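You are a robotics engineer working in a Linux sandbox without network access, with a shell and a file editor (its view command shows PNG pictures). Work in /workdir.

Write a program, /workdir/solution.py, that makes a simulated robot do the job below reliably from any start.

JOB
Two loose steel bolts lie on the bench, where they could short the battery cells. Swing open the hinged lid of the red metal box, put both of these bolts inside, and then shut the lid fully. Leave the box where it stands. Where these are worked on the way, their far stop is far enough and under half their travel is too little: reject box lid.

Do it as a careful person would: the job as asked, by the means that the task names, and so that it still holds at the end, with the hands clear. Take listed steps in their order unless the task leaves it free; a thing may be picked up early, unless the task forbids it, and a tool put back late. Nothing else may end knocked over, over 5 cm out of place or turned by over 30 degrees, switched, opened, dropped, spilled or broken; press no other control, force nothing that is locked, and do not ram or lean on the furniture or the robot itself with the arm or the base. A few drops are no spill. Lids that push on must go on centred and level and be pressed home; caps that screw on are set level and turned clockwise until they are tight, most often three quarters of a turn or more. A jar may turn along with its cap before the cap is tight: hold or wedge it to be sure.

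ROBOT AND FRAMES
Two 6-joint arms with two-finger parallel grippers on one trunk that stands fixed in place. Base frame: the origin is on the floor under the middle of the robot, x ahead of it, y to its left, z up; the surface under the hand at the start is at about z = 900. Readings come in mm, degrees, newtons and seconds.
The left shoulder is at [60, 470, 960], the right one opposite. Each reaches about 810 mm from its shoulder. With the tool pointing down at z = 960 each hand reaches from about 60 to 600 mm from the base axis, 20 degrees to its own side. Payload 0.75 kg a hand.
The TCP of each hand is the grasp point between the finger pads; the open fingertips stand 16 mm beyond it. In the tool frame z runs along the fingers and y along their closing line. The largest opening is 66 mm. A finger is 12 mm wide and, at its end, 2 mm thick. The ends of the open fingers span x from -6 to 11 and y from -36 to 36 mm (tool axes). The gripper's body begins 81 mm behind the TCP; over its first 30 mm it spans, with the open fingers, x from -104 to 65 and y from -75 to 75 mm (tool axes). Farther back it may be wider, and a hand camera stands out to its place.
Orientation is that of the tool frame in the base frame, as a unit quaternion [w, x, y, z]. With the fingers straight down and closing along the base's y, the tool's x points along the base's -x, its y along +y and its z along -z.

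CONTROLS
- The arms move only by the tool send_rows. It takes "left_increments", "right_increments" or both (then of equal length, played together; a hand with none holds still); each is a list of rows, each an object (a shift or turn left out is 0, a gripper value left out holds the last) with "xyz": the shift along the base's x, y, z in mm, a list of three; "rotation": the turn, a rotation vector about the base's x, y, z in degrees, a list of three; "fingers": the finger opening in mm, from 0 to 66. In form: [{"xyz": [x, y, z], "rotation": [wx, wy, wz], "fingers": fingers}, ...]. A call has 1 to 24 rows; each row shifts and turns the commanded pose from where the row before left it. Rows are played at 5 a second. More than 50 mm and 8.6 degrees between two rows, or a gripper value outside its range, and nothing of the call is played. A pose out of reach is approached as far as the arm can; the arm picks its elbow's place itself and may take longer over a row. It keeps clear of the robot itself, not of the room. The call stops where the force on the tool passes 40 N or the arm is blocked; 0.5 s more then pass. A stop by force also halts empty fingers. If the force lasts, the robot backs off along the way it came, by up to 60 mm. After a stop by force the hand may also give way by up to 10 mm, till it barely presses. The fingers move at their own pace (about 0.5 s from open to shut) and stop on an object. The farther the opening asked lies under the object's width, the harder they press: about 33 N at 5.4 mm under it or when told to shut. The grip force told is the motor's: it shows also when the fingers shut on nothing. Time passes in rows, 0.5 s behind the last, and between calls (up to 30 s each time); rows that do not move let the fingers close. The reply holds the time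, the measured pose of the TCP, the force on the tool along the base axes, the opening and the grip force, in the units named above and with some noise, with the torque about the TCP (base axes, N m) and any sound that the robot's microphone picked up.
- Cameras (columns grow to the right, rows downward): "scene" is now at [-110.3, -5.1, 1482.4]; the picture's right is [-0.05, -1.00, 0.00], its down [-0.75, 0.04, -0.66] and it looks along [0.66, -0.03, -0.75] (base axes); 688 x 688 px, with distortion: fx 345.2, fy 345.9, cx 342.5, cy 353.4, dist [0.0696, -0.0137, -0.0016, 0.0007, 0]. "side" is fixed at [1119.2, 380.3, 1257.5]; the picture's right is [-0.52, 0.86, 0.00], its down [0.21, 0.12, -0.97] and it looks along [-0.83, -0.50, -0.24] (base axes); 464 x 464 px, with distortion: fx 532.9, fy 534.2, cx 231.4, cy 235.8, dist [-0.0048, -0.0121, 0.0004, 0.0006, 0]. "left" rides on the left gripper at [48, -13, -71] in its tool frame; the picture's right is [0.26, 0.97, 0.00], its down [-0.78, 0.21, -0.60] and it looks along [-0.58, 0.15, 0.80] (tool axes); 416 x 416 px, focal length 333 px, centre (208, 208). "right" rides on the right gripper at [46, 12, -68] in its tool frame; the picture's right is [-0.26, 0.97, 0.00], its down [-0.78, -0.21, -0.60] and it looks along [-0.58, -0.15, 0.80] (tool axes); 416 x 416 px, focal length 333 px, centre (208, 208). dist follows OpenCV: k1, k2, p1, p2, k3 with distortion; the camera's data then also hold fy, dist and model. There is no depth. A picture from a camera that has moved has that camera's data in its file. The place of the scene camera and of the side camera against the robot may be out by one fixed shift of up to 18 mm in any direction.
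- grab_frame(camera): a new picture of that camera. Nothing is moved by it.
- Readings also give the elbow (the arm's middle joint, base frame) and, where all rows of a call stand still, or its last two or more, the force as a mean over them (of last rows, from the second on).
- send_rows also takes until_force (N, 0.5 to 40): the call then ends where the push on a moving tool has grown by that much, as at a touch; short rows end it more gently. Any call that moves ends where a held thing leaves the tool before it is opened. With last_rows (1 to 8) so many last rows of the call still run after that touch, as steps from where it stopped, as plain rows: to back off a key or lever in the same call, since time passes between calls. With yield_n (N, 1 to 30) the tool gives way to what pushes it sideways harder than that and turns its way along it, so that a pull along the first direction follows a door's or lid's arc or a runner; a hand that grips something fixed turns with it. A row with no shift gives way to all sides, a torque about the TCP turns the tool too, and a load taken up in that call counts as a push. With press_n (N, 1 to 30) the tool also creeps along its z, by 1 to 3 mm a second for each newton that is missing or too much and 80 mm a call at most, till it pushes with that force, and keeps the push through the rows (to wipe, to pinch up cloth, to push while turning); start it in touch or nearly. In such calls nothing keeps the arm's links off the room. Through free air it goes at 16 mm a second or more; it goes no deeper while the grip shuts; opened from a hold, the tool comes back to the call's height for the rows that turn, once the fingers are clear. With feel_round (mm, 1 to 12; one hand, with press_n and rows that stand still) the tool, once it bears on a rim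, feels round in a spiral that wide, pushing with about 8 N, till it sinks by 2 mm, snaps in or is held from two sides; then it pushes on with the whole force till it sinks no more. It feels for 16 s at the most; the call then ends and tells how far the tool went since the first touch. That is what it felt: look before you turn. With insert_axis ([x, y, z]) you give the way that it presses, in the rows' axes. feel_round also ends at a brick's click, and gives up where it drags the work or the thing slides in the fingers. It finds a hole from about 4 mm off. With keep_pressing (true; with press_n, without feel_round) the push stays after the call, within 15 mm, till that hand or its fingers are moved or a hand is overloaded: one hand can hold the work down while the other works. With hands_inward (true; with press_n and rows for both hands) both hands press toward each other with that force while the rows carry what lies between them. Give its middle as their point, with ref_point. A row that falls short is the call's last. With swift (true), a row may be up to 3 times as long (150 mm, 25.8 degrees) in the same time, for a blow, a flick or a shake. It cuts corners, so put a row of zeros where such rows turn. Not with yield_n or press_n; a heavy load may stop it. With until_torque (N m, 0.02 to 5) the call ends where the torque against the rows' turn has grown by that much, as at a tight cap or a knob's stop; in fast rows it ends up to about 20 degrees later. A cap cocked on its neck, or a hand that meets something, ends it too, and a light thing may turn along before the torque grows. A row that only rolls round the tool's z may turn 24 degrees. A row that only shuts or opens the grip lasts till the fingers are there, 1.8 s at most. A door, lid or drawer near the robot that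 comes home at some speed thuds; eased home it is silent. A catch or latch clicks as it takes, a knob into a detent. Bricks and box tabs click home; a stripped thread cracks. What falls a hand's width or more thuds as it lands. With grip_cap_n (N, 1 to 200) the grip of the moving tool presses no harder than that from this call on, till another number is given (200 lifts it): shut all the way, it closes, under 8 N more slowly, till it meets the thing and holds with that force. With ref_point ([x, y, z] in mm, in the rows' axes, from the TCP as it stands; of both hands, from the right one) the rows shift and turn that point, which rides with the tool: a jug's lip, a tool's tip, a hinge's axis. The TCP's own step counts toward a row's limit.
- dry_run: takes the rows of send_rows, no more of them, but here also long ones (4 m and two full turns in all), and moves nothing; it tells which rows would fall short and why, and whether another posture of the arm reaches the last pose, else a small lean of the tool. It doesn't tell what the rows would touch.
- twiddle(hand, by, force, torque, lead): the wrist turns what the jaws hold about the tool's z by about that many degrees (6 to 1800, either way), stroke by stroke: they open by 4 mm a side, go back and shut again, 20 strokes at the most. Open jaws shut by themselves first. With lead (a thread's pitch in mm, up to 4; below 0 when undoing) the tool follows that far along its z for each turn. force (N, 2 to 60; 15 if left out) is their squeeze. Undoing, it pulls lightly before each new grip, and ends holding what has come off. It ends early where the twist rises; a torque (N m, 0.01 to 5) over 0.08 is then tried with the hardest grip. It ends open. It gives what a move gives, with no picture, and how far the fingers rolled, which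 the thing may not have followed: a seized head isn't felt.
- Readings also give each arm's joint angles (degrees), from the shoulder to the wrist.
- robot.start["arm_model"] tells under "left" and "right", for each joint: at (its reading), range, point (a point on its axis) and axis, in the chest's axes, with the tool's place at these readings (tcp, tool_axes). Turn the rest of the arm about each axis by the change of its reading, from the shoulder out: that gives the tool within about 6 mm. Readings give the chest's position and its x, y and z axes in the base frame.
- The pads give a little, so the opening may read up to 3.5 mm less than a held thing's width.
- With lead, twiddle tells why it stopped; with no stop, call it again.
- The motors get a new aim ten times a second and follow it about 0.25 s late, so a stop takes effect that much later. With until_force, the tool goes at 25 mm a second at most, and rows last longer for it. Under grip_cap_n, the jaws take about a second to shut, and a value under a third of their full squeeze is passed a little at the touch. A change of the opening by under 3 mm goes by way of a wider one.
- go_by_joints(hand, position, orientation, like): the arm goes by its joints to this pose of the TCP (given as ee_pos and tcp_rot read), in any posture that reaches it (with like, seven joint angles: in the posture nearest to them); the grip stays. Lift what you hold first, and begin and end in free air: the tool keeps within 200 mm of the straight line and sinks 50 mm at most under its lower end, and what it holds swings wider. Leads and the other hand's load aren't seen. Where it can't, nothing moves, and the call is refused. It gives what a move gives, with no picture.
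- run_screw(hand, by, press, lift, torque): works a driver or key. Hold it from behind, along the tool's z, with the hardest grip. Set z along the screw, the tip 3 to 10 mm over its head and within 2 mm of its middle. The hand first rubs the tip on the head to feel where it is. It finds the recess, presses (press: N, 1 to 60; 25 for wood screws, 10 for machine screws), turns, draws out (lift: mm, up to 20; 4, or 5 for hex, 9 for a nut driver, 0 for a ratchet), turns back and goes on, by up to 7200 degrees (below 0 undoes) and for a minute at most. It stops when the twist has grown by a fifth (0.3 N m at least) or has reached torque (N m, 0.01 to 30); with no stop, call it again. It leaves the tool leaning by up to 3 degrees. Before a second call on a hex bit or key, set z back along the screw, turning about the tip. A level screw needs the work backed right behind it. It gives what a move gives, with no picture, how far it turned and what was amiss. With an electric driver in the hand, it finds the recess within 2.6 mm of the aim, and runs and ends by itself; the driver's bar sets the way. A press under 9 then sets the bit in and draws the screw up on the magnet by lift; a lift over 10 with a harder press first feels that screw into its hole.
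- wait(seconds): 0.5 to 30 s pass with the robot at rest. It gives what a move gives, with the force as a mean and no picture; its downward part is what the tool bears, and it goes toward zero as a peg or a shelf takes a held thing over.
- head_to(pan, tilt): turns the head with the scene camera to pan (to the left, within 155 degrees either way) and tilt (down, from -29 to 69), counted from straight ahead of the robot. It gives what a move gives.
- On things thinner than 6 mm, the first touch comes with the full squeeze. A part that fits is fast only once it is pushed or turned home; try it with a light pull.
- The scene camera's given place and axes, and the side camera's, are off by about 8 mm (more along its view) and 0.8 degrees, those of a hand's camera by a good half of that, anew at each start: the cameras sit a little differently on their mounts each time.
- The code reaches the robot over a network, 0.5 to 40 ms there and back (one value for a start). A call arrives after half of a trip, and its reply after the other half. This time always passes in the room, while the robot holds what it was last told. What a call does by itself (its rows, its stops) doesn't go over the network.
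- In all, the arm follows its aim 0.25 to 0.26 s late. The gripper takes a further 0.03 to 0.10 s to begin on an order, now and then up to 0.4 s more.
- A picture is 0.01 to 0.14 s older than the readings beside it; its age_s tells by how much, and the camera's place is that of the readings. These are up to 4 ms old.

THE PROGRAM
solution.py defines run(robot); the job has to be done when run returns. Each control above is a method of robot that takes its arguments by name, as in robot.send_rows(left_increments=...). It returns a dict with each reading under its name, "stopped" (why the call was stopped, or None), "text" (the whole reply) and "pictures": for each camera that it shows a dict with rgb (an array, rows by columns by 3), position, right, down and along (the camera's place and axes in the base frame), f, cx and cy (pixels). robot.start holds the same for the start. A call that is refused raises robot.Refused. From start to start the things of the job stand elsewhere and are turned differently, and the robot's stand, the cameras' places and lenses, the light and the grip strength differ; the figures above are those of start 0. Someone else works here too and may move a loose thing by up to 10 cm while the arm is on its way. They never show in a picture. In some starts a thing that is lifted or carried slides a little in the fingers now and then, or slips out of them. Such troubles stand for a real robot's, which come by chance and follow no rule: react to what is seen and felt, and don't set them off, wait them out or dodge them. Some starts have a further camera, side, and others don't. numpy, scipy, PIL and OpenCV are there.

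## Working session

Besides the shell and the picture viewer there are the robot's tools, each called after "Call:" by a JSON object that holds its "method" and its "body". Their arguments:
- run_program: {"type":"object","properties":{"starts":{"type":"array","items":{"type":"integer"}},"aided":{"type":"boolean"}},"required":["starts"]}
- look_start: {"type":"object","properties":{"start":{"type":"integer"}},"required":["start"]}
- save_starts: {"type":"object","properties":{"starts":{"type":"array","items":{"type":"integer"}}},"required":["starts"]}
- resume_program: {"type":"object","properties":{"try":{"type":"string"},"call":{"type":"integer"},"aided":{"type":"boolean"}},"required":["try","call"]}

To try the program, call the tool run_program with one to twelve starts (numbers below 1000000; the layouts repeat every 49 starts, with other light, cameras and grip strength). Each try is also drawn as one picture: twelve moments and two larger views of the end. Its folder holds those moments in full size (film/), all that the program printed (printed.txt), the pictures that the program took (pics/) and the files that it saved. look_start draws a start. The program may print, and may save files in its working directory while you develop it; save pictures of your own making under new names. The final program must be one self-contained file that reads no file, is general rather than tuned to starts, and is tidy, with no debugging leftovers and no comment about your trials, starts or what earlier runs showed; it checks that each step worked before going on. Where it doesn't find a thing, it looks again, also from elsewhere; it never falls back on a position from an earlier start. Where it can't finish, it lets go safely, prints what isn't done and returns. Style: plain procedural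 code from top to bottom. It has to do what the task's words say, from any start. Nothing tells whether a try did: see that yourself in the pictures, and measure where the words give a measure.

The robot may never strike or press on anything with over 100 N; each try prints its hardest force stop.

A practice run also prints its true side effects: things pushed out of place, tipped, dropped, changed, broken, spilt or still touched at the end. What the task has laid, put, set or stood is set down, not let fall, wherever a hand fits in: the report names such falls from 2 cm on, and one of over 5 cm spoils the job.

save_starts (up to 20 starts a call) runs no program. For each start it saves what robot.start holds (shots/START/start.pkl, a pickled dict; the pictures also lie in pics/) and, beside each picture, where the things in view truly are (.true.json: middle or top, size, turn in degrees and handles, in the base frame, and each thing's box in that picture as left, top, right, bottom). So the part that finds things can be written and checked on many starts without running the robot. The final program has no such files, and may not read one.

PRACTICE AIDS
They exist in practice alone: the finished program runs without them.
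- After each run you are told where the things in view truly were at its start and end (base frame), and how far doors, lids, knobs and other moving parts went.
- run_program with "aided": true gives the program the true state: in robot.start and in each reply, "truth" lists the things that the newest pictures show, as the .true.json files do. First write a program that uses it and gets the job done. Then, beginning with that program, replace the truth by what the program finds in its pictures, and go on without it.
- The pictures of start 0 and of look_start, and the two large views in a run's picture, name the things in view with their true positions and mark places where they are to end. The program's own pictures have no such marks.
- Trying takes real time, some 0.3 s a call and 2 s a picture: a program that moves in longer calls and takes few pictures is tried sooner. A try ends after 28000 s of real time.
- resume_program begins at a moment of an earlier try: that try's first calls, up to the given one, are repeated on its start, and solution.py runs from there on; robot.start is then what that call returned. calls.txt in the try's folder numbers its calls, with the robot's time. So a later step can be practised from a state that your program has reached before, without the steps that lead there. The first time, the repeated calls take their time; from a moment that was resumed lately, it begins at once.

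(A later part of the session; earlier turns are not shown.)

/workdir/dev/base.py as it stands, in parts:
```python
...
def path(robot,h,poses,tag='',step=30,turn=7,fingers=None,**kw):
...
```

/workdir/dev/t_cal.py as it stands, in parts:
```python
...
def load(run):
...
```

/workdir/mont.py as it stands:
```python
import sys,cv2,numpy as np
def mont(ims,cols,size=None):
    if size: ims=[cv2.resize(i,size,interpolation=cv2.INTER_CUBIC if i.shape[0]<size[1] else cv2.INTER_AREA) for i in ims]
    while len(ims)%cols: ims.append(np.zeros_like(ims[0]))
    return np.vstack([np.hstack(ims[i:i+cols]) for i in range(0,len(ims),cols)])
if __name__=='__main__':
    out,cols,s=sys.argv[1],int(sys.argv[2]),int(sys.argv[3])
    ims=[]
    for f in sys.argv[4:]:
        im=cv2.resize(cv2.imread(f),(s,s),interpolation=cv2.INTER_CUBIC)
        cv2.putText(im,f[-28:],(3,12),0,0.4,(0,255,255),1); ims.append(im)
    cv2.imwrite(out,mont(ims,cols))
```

```bash
cd /workdir && ls runs/008_start30; grep -v plan_pick runs/008_start30/detail.txt | sed 's/ olt\[[^]]*\][-0-9t.]*//g' | cut -c1-170 | sed -n '22,125p'
```

```text
calls.txt
detail.txt
film
film.png
log.pkl
pics
printed.txt
solution.py
bolts scene [(0.63, [410, -110, 40]), (0.53, [461, 40, 140]), (0.38, [762, -98, 20]), (0.37, [766, 112, 160])] lid-0 box[601, -172, 930]-61
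plan_stow left  161.3 [-56.8 -10.7 32.7 -13.1 -54.7 -55.0 0.4] 0.6s
plan_stow left  122.4 [-59.8 -24.4 18.8 -60.4 -0.3 -70.0 0.0] 1.2s
plan_stow right  4.1 [13.6 20.4 4.0 -60.8 22.3 -10.8 45.2] 1.4s
plan_stow right  2.3 [20.3 4.0 4.9 -161.4 10.1 19.2 2.9] 1.6s
plan_lid left False 694.1 [27.9 -31.3 -9.1 -52.6 -6.0 0.4 2.1] 0.3s
plan_lid left True 1240.2 [55.0 55.0 29.9 -35.0 -23.3 0.8 -6.0] 0.2s
plan_lid right False 684.4 [-18.9 -3.0 10.0 21.9 -14.1 0.6 -4.3] 0.3s
plan_lid right True 12.0 [45.5 47.4 46.0 -12.8 8.1 0.3 4.7] 0.2s
  43 t115.5 r n18 p[ 531 -203 1102] err[-0.2 -0.7 -2.2] q[  39   19   63  -26   71 -106] F[-15 -13  -9] w66.0 g0.0 lid-0 box[601, -172, 930]-61
fit right q0.65 box [598.8 -171.5 299.8 0.1] err [0.0 -0.2 0.8 1.2 2.0 2.0 -0.9 -1.2 2.2 0.2 0.0 0.1] lid-0 box[601, -172, 930]-61
  46 t120.0 r n12 p[ 507 -214 1020] err[-0.4 -0.7 -0.8] q[ 38   6 105 -44  25 -47] F[13 12  1] w51.9 g0.0 lid-0 box[601, -172, 930]-61
  47 t121.5 r n5 p[ 523 -210  982] err[-1.8 -1.0 -5.9] q[ 37  12 104 -46  24 -45] F[-13  -8  -1] w51.9 g0.0 lid-0 box[601, -172, 930]-61
  48 t122.7 r n3 p[ 525 -209  987] err[0.3 -0.0 -0.2] q[ 37  12 103 -46  24 -45] F[-1  1 -7] w51.9 g0.0 lid-0 box[601, -172, 930]-61
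  49 t124.6 r n7 p[ 535 -207  963] err[0.2 -0.1 -1.2] q[ 36  15 102 -46  23 -45] F[-12  -8   2] w51.9 g0.0 lid-0 box[601, -172, 930]-61
  52 t138.9 r n61 p[ 660 -138 1034] err[0.1 -1.2 4.2] q[ 31  40  47  -9  44 -86] F[-25 -15  -8] w63.5 g0.2 lid103 box[610, -168, 930]-62
  53 t141.2 r n9 p[ 633 -150 1090] err[0.8 0.4 3.1] q[ 32  30  54 -10  44 -85] F[25 14  7] w63.3 g0.2 lid105 box[610, -168, 930]-62
  55 t148.0 r n18 p[ 298 -472 1164] err[-0.9 -0.7 1.4] q[  0 -20  90   0 109   0] F[12  1  9] w63.3 g0.0 lid105 box[610, -168, 930]-62
fit scene q1.00 box [606.3 -168.1 298.3 105.0] err [0.9 3.1 1.3 -0.1 -0.2 0.2] lid105 box[610, -168, 930]-62
bolts scene [(0.63, [410, -110, 40]), (0.53, [461, 40, 140]), (0.36, [766, 112, 160]), (0.31, [544, 285, 40])] lid105 box[610, -168, 930]-62
plan_stow right  4.4 [-3.2 4.1 4.0 -140.0 -6.2 21.4 12.6] 0.7s
plan_stow right  4.4 [0.7 21.4 4.2 -61.2 21.7 9.2 14.6] 0.5s
plan_stow right  4.4 [-3.2 4.1 4.0 -140.0 -6.2 21.4 12.6] 0.6s
  58 t160.1 r n26 p[ 553 -203 1156] err[1.0 -1.3 -3.3] q[ 29  15  60  -1  62 163] F[-8 -5 -3] w63.3 g0.2 lid105 box[610, -168, 930]-62
fit right q0.84 box [609.2 -166.8 298.1 105.0] err [0.0 -0.2 0.7 1.2 2.0 2.1 -0.8 -1.3 1.6 0.2 0.1 0.1] lid105 box[610, -168, 930]-62
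  61 t166.3 r n21 p[ 403 -125 1012] err[-1.3 -0.8 -0.2] q[40 26 64 14 89 37] F[-3 -3  1] w63.3 g0.0 lid105 box[610, -168, 930]-62
bolts right [(0.47, [416, -110, 30]), (0.03, [516, -132, 80]), (-0.01, [420, -167, 60]), (-0.02, [418, -132, 130])] lid105 box[610, -168, 930]-62
  64 t170.7 r n7 p[ 415 -108  990] err[-0.6 1.0 0.2] q[47 23 73 -3 71 15] F[16 16  3] w46.6 g0.1 lid105 box[610, -168, 930]-62
  65 t173.1 r n9 p[ 414 -111  928] err[-1.8 -1.1 -2.2] q[47 29 74 -3 70 15] F[-6 -7  0] w46.6 g0.1 lid105 box[610, -168, 930]-62
  66 t174.2 r n3 p[ 415 -111  930] err[-0.7 -1.1 -0.0] q[47 29 73 -2 71 15] F[-14 -14  -4] w46.6 g0.1 lid105 box[610, -168, 930]-62
  67 t175.7 r n5 p[ 415 -110  918] err[-0.0 0.2 5.4] q[47 31 73 -2 71 15] F[-13 -14   2] w46.7 g0.1 lid105 box[610, -168, 930]-62
  68 t177.6 r n5 p[ 416 -112  917] err[1.6 -1.7 5.2] q[47 31 73 -2 71 15] F[-2 -4 10] w11.3 g2.2 lid105 box[610, -168, 930]-62
  69 t179.6 r n5 p[ 416 -112  917] err[1.8 -1.4 5.2] q[47 31 73 -2 71 15] F[ 3  1 11] w8.5 g33.6 lid105 box[610, -168, 930]-62
  70 t182.3 r n11 p[ 415 -110  989] err[-0.2 -0.6 -1.3] q[47 23 73 -2 71 16] F[ 2  2 -7] w8.5 g32.8 lid105 box[610, -168, 930]-62
plan_stow right  4.8 [11.0 0.5 4.1 -144.4 -6.7 20.2 12.3] 0.8s
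  72 t189.4 r n25 p[ 607 -185 1030] err[-0.5 -1.3 -0.6] q[ 25  36  48   9  67 167] F[-16  -6  -4] w8.5 g32.9 lid105 box[610, -168, 930]-62
  73 t191.8 r n9 p[ 612 -179  972] err[-0.7 0.7 1.5] q[ 25  42  47   9  67 167] F[-27 -13  -8] w8.5 g32.6 lid105 box[610, -168, 930]-62
  74 t194.3 r n10 p[ 613 -178  935] err[0.1 0.4 4.7] q[ 26  45  47   9  66 167] F[-16  -7  -2] w8.5 g33.1 lid105 box[610, -168, 930]-62
  75 t195.4 r n3 p[ 613 -178  932] err[-0.6 0.9 1.3] q[ 26  46  47   9  66 167] F[-8 -4  2] w8.5 g33.1 lid105 box[610, -168, 930]-62
  76 t197.1 r n5 p[ 612 -178  929] err[-1.2 1.0 -2.1] q[ 26  46  47  10  67 167] F[-23 -10  -3] w28.1 g0.1 lid105 box[610, -168, 930]-62
  77 t200.4 r n14 p[ 606 -184 1025] err[-1.1 -0.8 -5.9] q[ 25  36  47  10  68 166] F[21 10  4] w28.1 g0.0 lid105 box[610, -168, 930]-62
  79 t207.2 r n27 p[ 298 -472 1162] err[-1.5 -1.0 0.4] q[  0 -20  91   0 109   0] F[12  2  9] w28.1 g0.1 lid105 box[610, -168, 930]-62
fit scene q1.00 box [609.0 -167.2 298.3 105.0] err [1.2 3.7 1.1 -0.1 -0.2 0.2] lid105 box[610, -168, 930]-62
bolts scene [(0.52, [461, 42, 140]), (0.4, [762, 112, 160]), (0.31, [545, 285, 40]), (0.29, [638, 428, 140])] lid105 box[610, -168, 930]-62
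plan_stow right  12.8 [13.9 10.0 4.0 25.3 6.0 -25.3 7.3] 0.3s
plan_stow right  6.0 [16.8 22.0 4.0 -61.7 23.7 -14.8 14.6] 0.5s
plan_stow right  5.6 [10.0 22.0 4.1 -61.2 23.9 -14.3 26.8] 0.3s
plan_stow right  5.3 [9.1 21.1 4.0 -63.0 23.4 4.7 13.7] 0.5s
plan_stow right  5.3 [9.1 21.1 4.0 -63.0 23.4 4.7 13.7] 0.7s
  81 t216.7 r n18 p[ 545 -202 1146] err[-0.6 -0.4 -2.4] q[ 24  16  61  16  65 107] F[-18  -9 -10] w63.3 g0.1 lid105 box[610, -168, 930]-62
fit right q0.59 box [607.0 -167.6 297.9 105.0] err [-0.0 -0.2 0.8 1.3 2.1 2.0 -0.6 -1.1 2.2 0.4 0.1 0.1] lid105 box[610, -168, 930]-62
!! badfit 83 right 0.59
  84 t223.1 r n22 p[ 507 -219 1123] err[-1.6 0.1 -2.6] q[ 32  18  56  -6  83 -22] F[-14  -9 -10] w63.3 g0.0 lid105 box[610, -168, 930]-62
fit right q0.96 box [607.2 -166.7 297.9 105.0] err [0.1 -0.3 0.7 1.2 2.0 2.2 -0.8 -1.7 0.5 0.2 0.0 0.1] lid105 box[610, -168, 930]-62
  87 t229.3 r n21 p[ 444    6 1004] err[-0.6 -1.1 0.3] q[ 46  33  60  19  56 104] F[5 3 6] w63.3 g0.1 lid105 box[610, -168, 930]-62
bolts right [(0.54, [470, 40, 130]), (0.06, [452, -32, 80]), (0.05, [438, 46, 20]), (0.01, [490, 44, 40])] lid105 box[610, -168, 930]-62
  90 t232.3 r n5 p[469  23 998] err[-2.3 -1.9 0.5] q[ 45  40  49  21  59 106] F[-20 -20  -7] w46.4 g0.0 lid105 box[610, -168, 930]-62
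  91 t234.6 r n9 p[471  30 936] err[-1.7 0.4 1.6] q[ 46  46  48  21  58 106] F[-14 -16  -1] w46.4 g0.0 lid105 box[610, -168, 930]-62
  92 t236.2 r n5 p[471  30 921] err[-0.5 0.8 6.9] q[ 46  48  48  21  58 106] F[-18 -19  -1] w46.4 g0.0 lid105 box[610, -168, 930]-62
  93 t237.7 r n5 p[470  31 917] err[-2.0 1.7 6.7] q[ 46  48  48  21  58 105] F[ 6  4 10] w10.7 g0.3 lid105 box[610, -168, 930]-62
  94 t239.2 r n5 p[470  31 917] err[-1.3 1.2 6.8] q[ 46  48  48  21  58 105] F[ -8 -10   3] w8.8 g33.4 lid105 box[610, -168, 930]-62
  95 t242.1 r n12 p[470  23 991] err[-1.7 -1.9 -6.5] q[ 45  41  48  20  60 106] F[ 4  5 -7] w8.7 g33.0 lid105 box[610, -168, 930]-62
plan_stow right  5.8 [13.8 22.1 4.2 120.1 -24.7 3.6 14.3] 0.6s
  97 t250.6 r n32 p[ 613 -172 1031] err[-3.4 -1.7 -4.0] q[ 30  35  50  -6  61 -90] F[-12  -6  -3] w8.7 g32.8 lid105 box[610, -168, 930]-62
  98 t252.9 r n9 p[ 624 -167  978] err[0.0 -0.8 3.6] q[ 30  41  49  -6  60 -90] F[-4 -2  2] w8.7 g33.0 lid105 box[610, -168, 930]-62
  99 t254.0 r n3 p[ 623 -166  972] err[-1.3 0.1 -2.8] q[ 30  41  49  -5  60 -90] F[-25 -14  -6] w8.7 g32.6 lid105 box[610, -168, 930]-62
  100 t255.2 r n3 p[ 622 -168  970] err[-1.7 -1.6 -4.5] q[ 30  41  49  -6  60 -90] F[-25 -15  -6] w8.7 g33.0 lid105 box[610, -168, 930]-62
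  101 t256.3 r n3 p[ 622 -167  970] err[-1.9 -0.6 -5.1] q[ 30  42  48  -5  60 -90] F[-19 -10  -4] w8.7 g32.9 lid105 box[610, -168, 930]-62
  102 t258.8 r n10 p[ 625 -166  937] err[-0.3 -0.4 3.3] q[ 30  45  48  -5  60 -91] F[-24 -14  -1] w8.7 g33.2 lid105 box[610, -168, 930]-62
  103 t259.9 r n3 p[ 625 -165  936] err[-1.1 0.5 2.7] q[ 30  45  48  -6  60 -90] F[-20 -13  -2] w8.7 g32.8 lid105 box[610, -168, 930]-62
  104 t261.6 r n5 p[ 624 -165  934] err[-1.3 0.7 -0.1] q[ 30  45  48  -6  60 -90] F[-13  -7   0] w28.3 g0.0 lid105 box[610, -168, 930]-62
  105 t265.2 r n14 p[ 614 -169 1027] err[-2.5 0.5 -8.0] q[ 30  36  49  -6  62 -90] F[18 11  2] w28.3 g0.0 lid105 box[610, -168, 930]-62
  106 t269.4 r n18 p[ 297 -472 1161] err[-2.3 0.1 0.1] q[  0 -20  91   0 109   0] F[12  2  9] w28.3 g0.0 lid105 box[610, -168, 930]-62
fit scene q1.00 box [607.4 -167.0 298.2 105.0] err [0.4 4.4 0.9 -0.0 -0.3 0.1] lid105 box[610, -168, 930]-62
bolts scene [(0.38, [762, 112, 160]), (0.32, [545, 285, 40]), (0.29, [638, 428, 140]), (0.24, [743, -26, 90])] lid105 box[610, -168, 930]-62
plan_lid left False 759.7 [-25.8 -31.3 10.0 -52.1 3.1 0.1 -4.6] 0.2s
plan_lid left True 1176.2 [55.0 49.0 39.1 -35.0 -15.8 -0.7 -6.0] 0.1s
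plan_lid right False 727.1 [3.5 -2.0 10.0 12.8 -0.9 0.8 -7.5] 0.2s
plan_lid right True 13.2 [44.5 47.4 46.0 -14.7 8.1 -0.5 1.3] 0.1s
  108 t278.0 r n22 p[ 554 -204 1148] err[-1.7 0.5 -3.9] q[ 25  16  61  11  62 135] F[-17  -8  -9] w64.4 g0.0 lid105 box[610, -168, 930]-62
fit right q0.80 box [606.1 -166.7 298.0 105.0] err [0.1 -0.3 0.7 1.3 2.1 2.2 -0.7 -1.7 0.6 0.2 0.0 0.1] lid105 box[610, -168, 930]-62
  111 t282.8 r n8 p[ 638 -148 1086] err[-2.3 -0.6 -1.0] q[ 33  33  50 -15  47 100] F[-20 -14  -8] w64.4 g0.1 lid105 box[610, -168, 930]-62
  112 t284.3 r n5 p[ 656 -140 1053] err[-2.2 -0.2 -0.6] q[ 32  39  45 -14  48  99] F[-26 -16  -9] w64.4 g0.1 lid105 box[610, -168, 930]-62
  113 t286.2 r n7 p[ 666 -136 1030] err[-2.7 -0.4 -0.0] q[ 32  43  42 -14  48  99] F[-26 -16  -8] w64.4 g0.1 lid105 box[610, -168, 930]-62
  116 t300.1 r n59 p[ 539 -200  963] err[-1.5 1.3 -2.2] q[ 38  18  98 -48  29 138] F[15 12 -1] w50.5 g0.1 lid-0 box[610, -167, 930]-63
  117 t302.4 r n9 p[ 511 -206 1020] err[-2.0 0.9 -1.8] q[ 40   8 101 -45  32 136] F[12  9 -2] w50.5 g0.1 lid-0 box[610, -167, 930]-63
  118 t307.6 r n23 p[ 298 -471 1161] err[-1.3 1.0 0.3] q[  0 -20  91   0 109   0] F[ 4  2 -7] w50.5 g0.2 lid-0 box[610, -167, 930]-63
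fit scene q1.00 box [607.3 -166.6 297.6 -0.0] err [0.4 4.8 0.7 -0.0 -0.2 0.1] lid-0 box[610, -167, 930]-63
bolts scene [(0.38, [762, 112, 160]), (0.36, [761, -98, 160]), (0.32, [545, 285, 40]), (0.29, [636, 430, 130])] lid-0 box[610, -167, 930]-63
```

View /workdir/runs/008_start30/film.png

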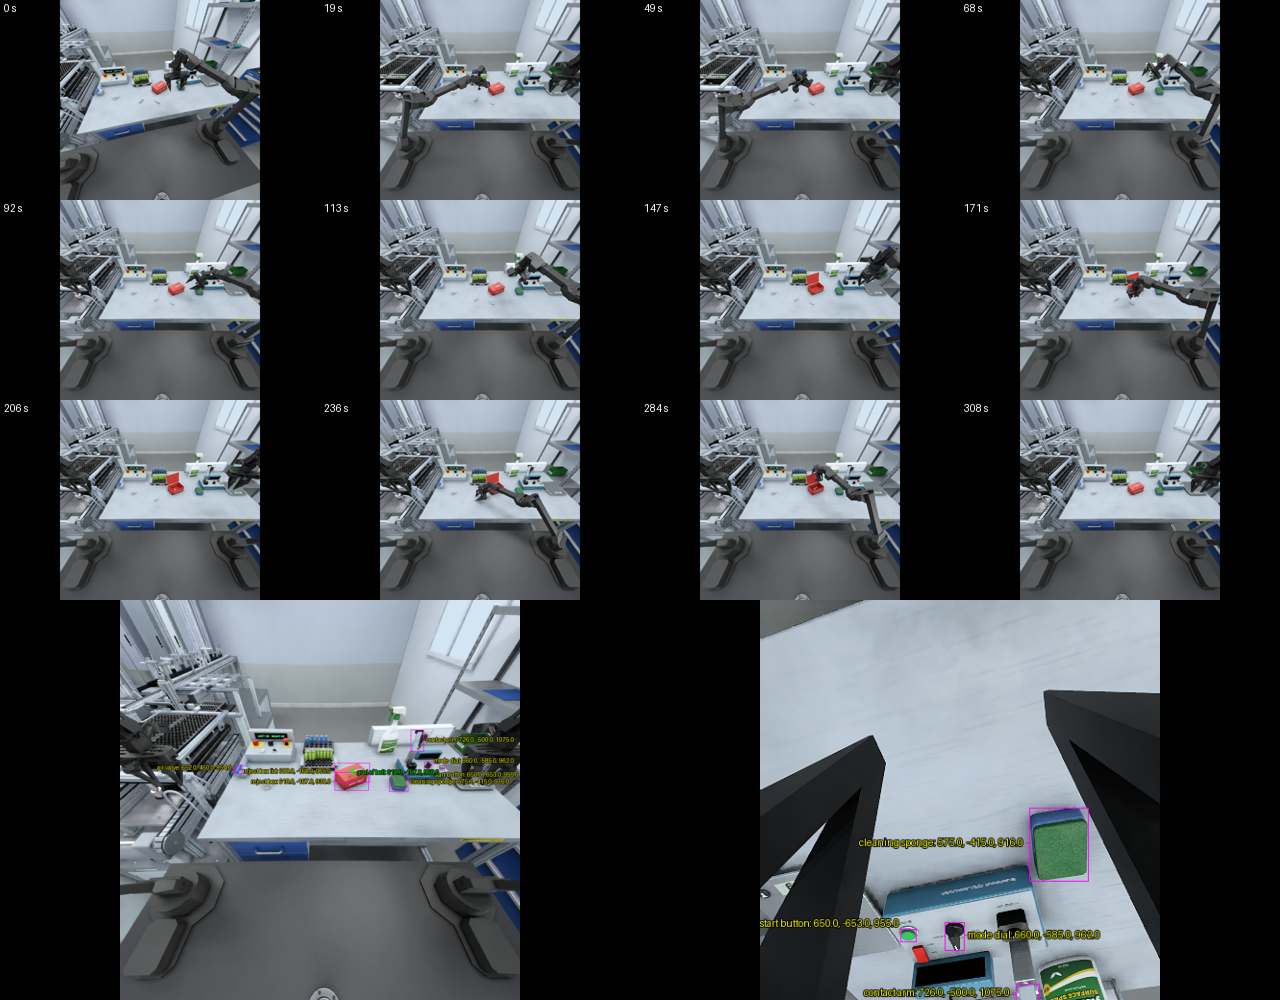

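```bash
cd /workdir && cat > /tmp/v.py <<'E'
import pickle,sys,cv2; sys.path.insert(0,'.')
from mont import mont
ims=[]
for r in ['008_start1','008_start30']:
    L,P=pickle.load(open(f'runs/{r}/log.pkl','rb'))
    A=[p for p in P if p['pic']['name']!='scene' and p['stowed']>0]
    ims+=[p['pic']['rgb'][...,::-1] for p in A]
cv2.imwrite('my/a.png',mont(ims[:8],4))
E
python3 /tmp/v.py
```

```text
(no output)
```

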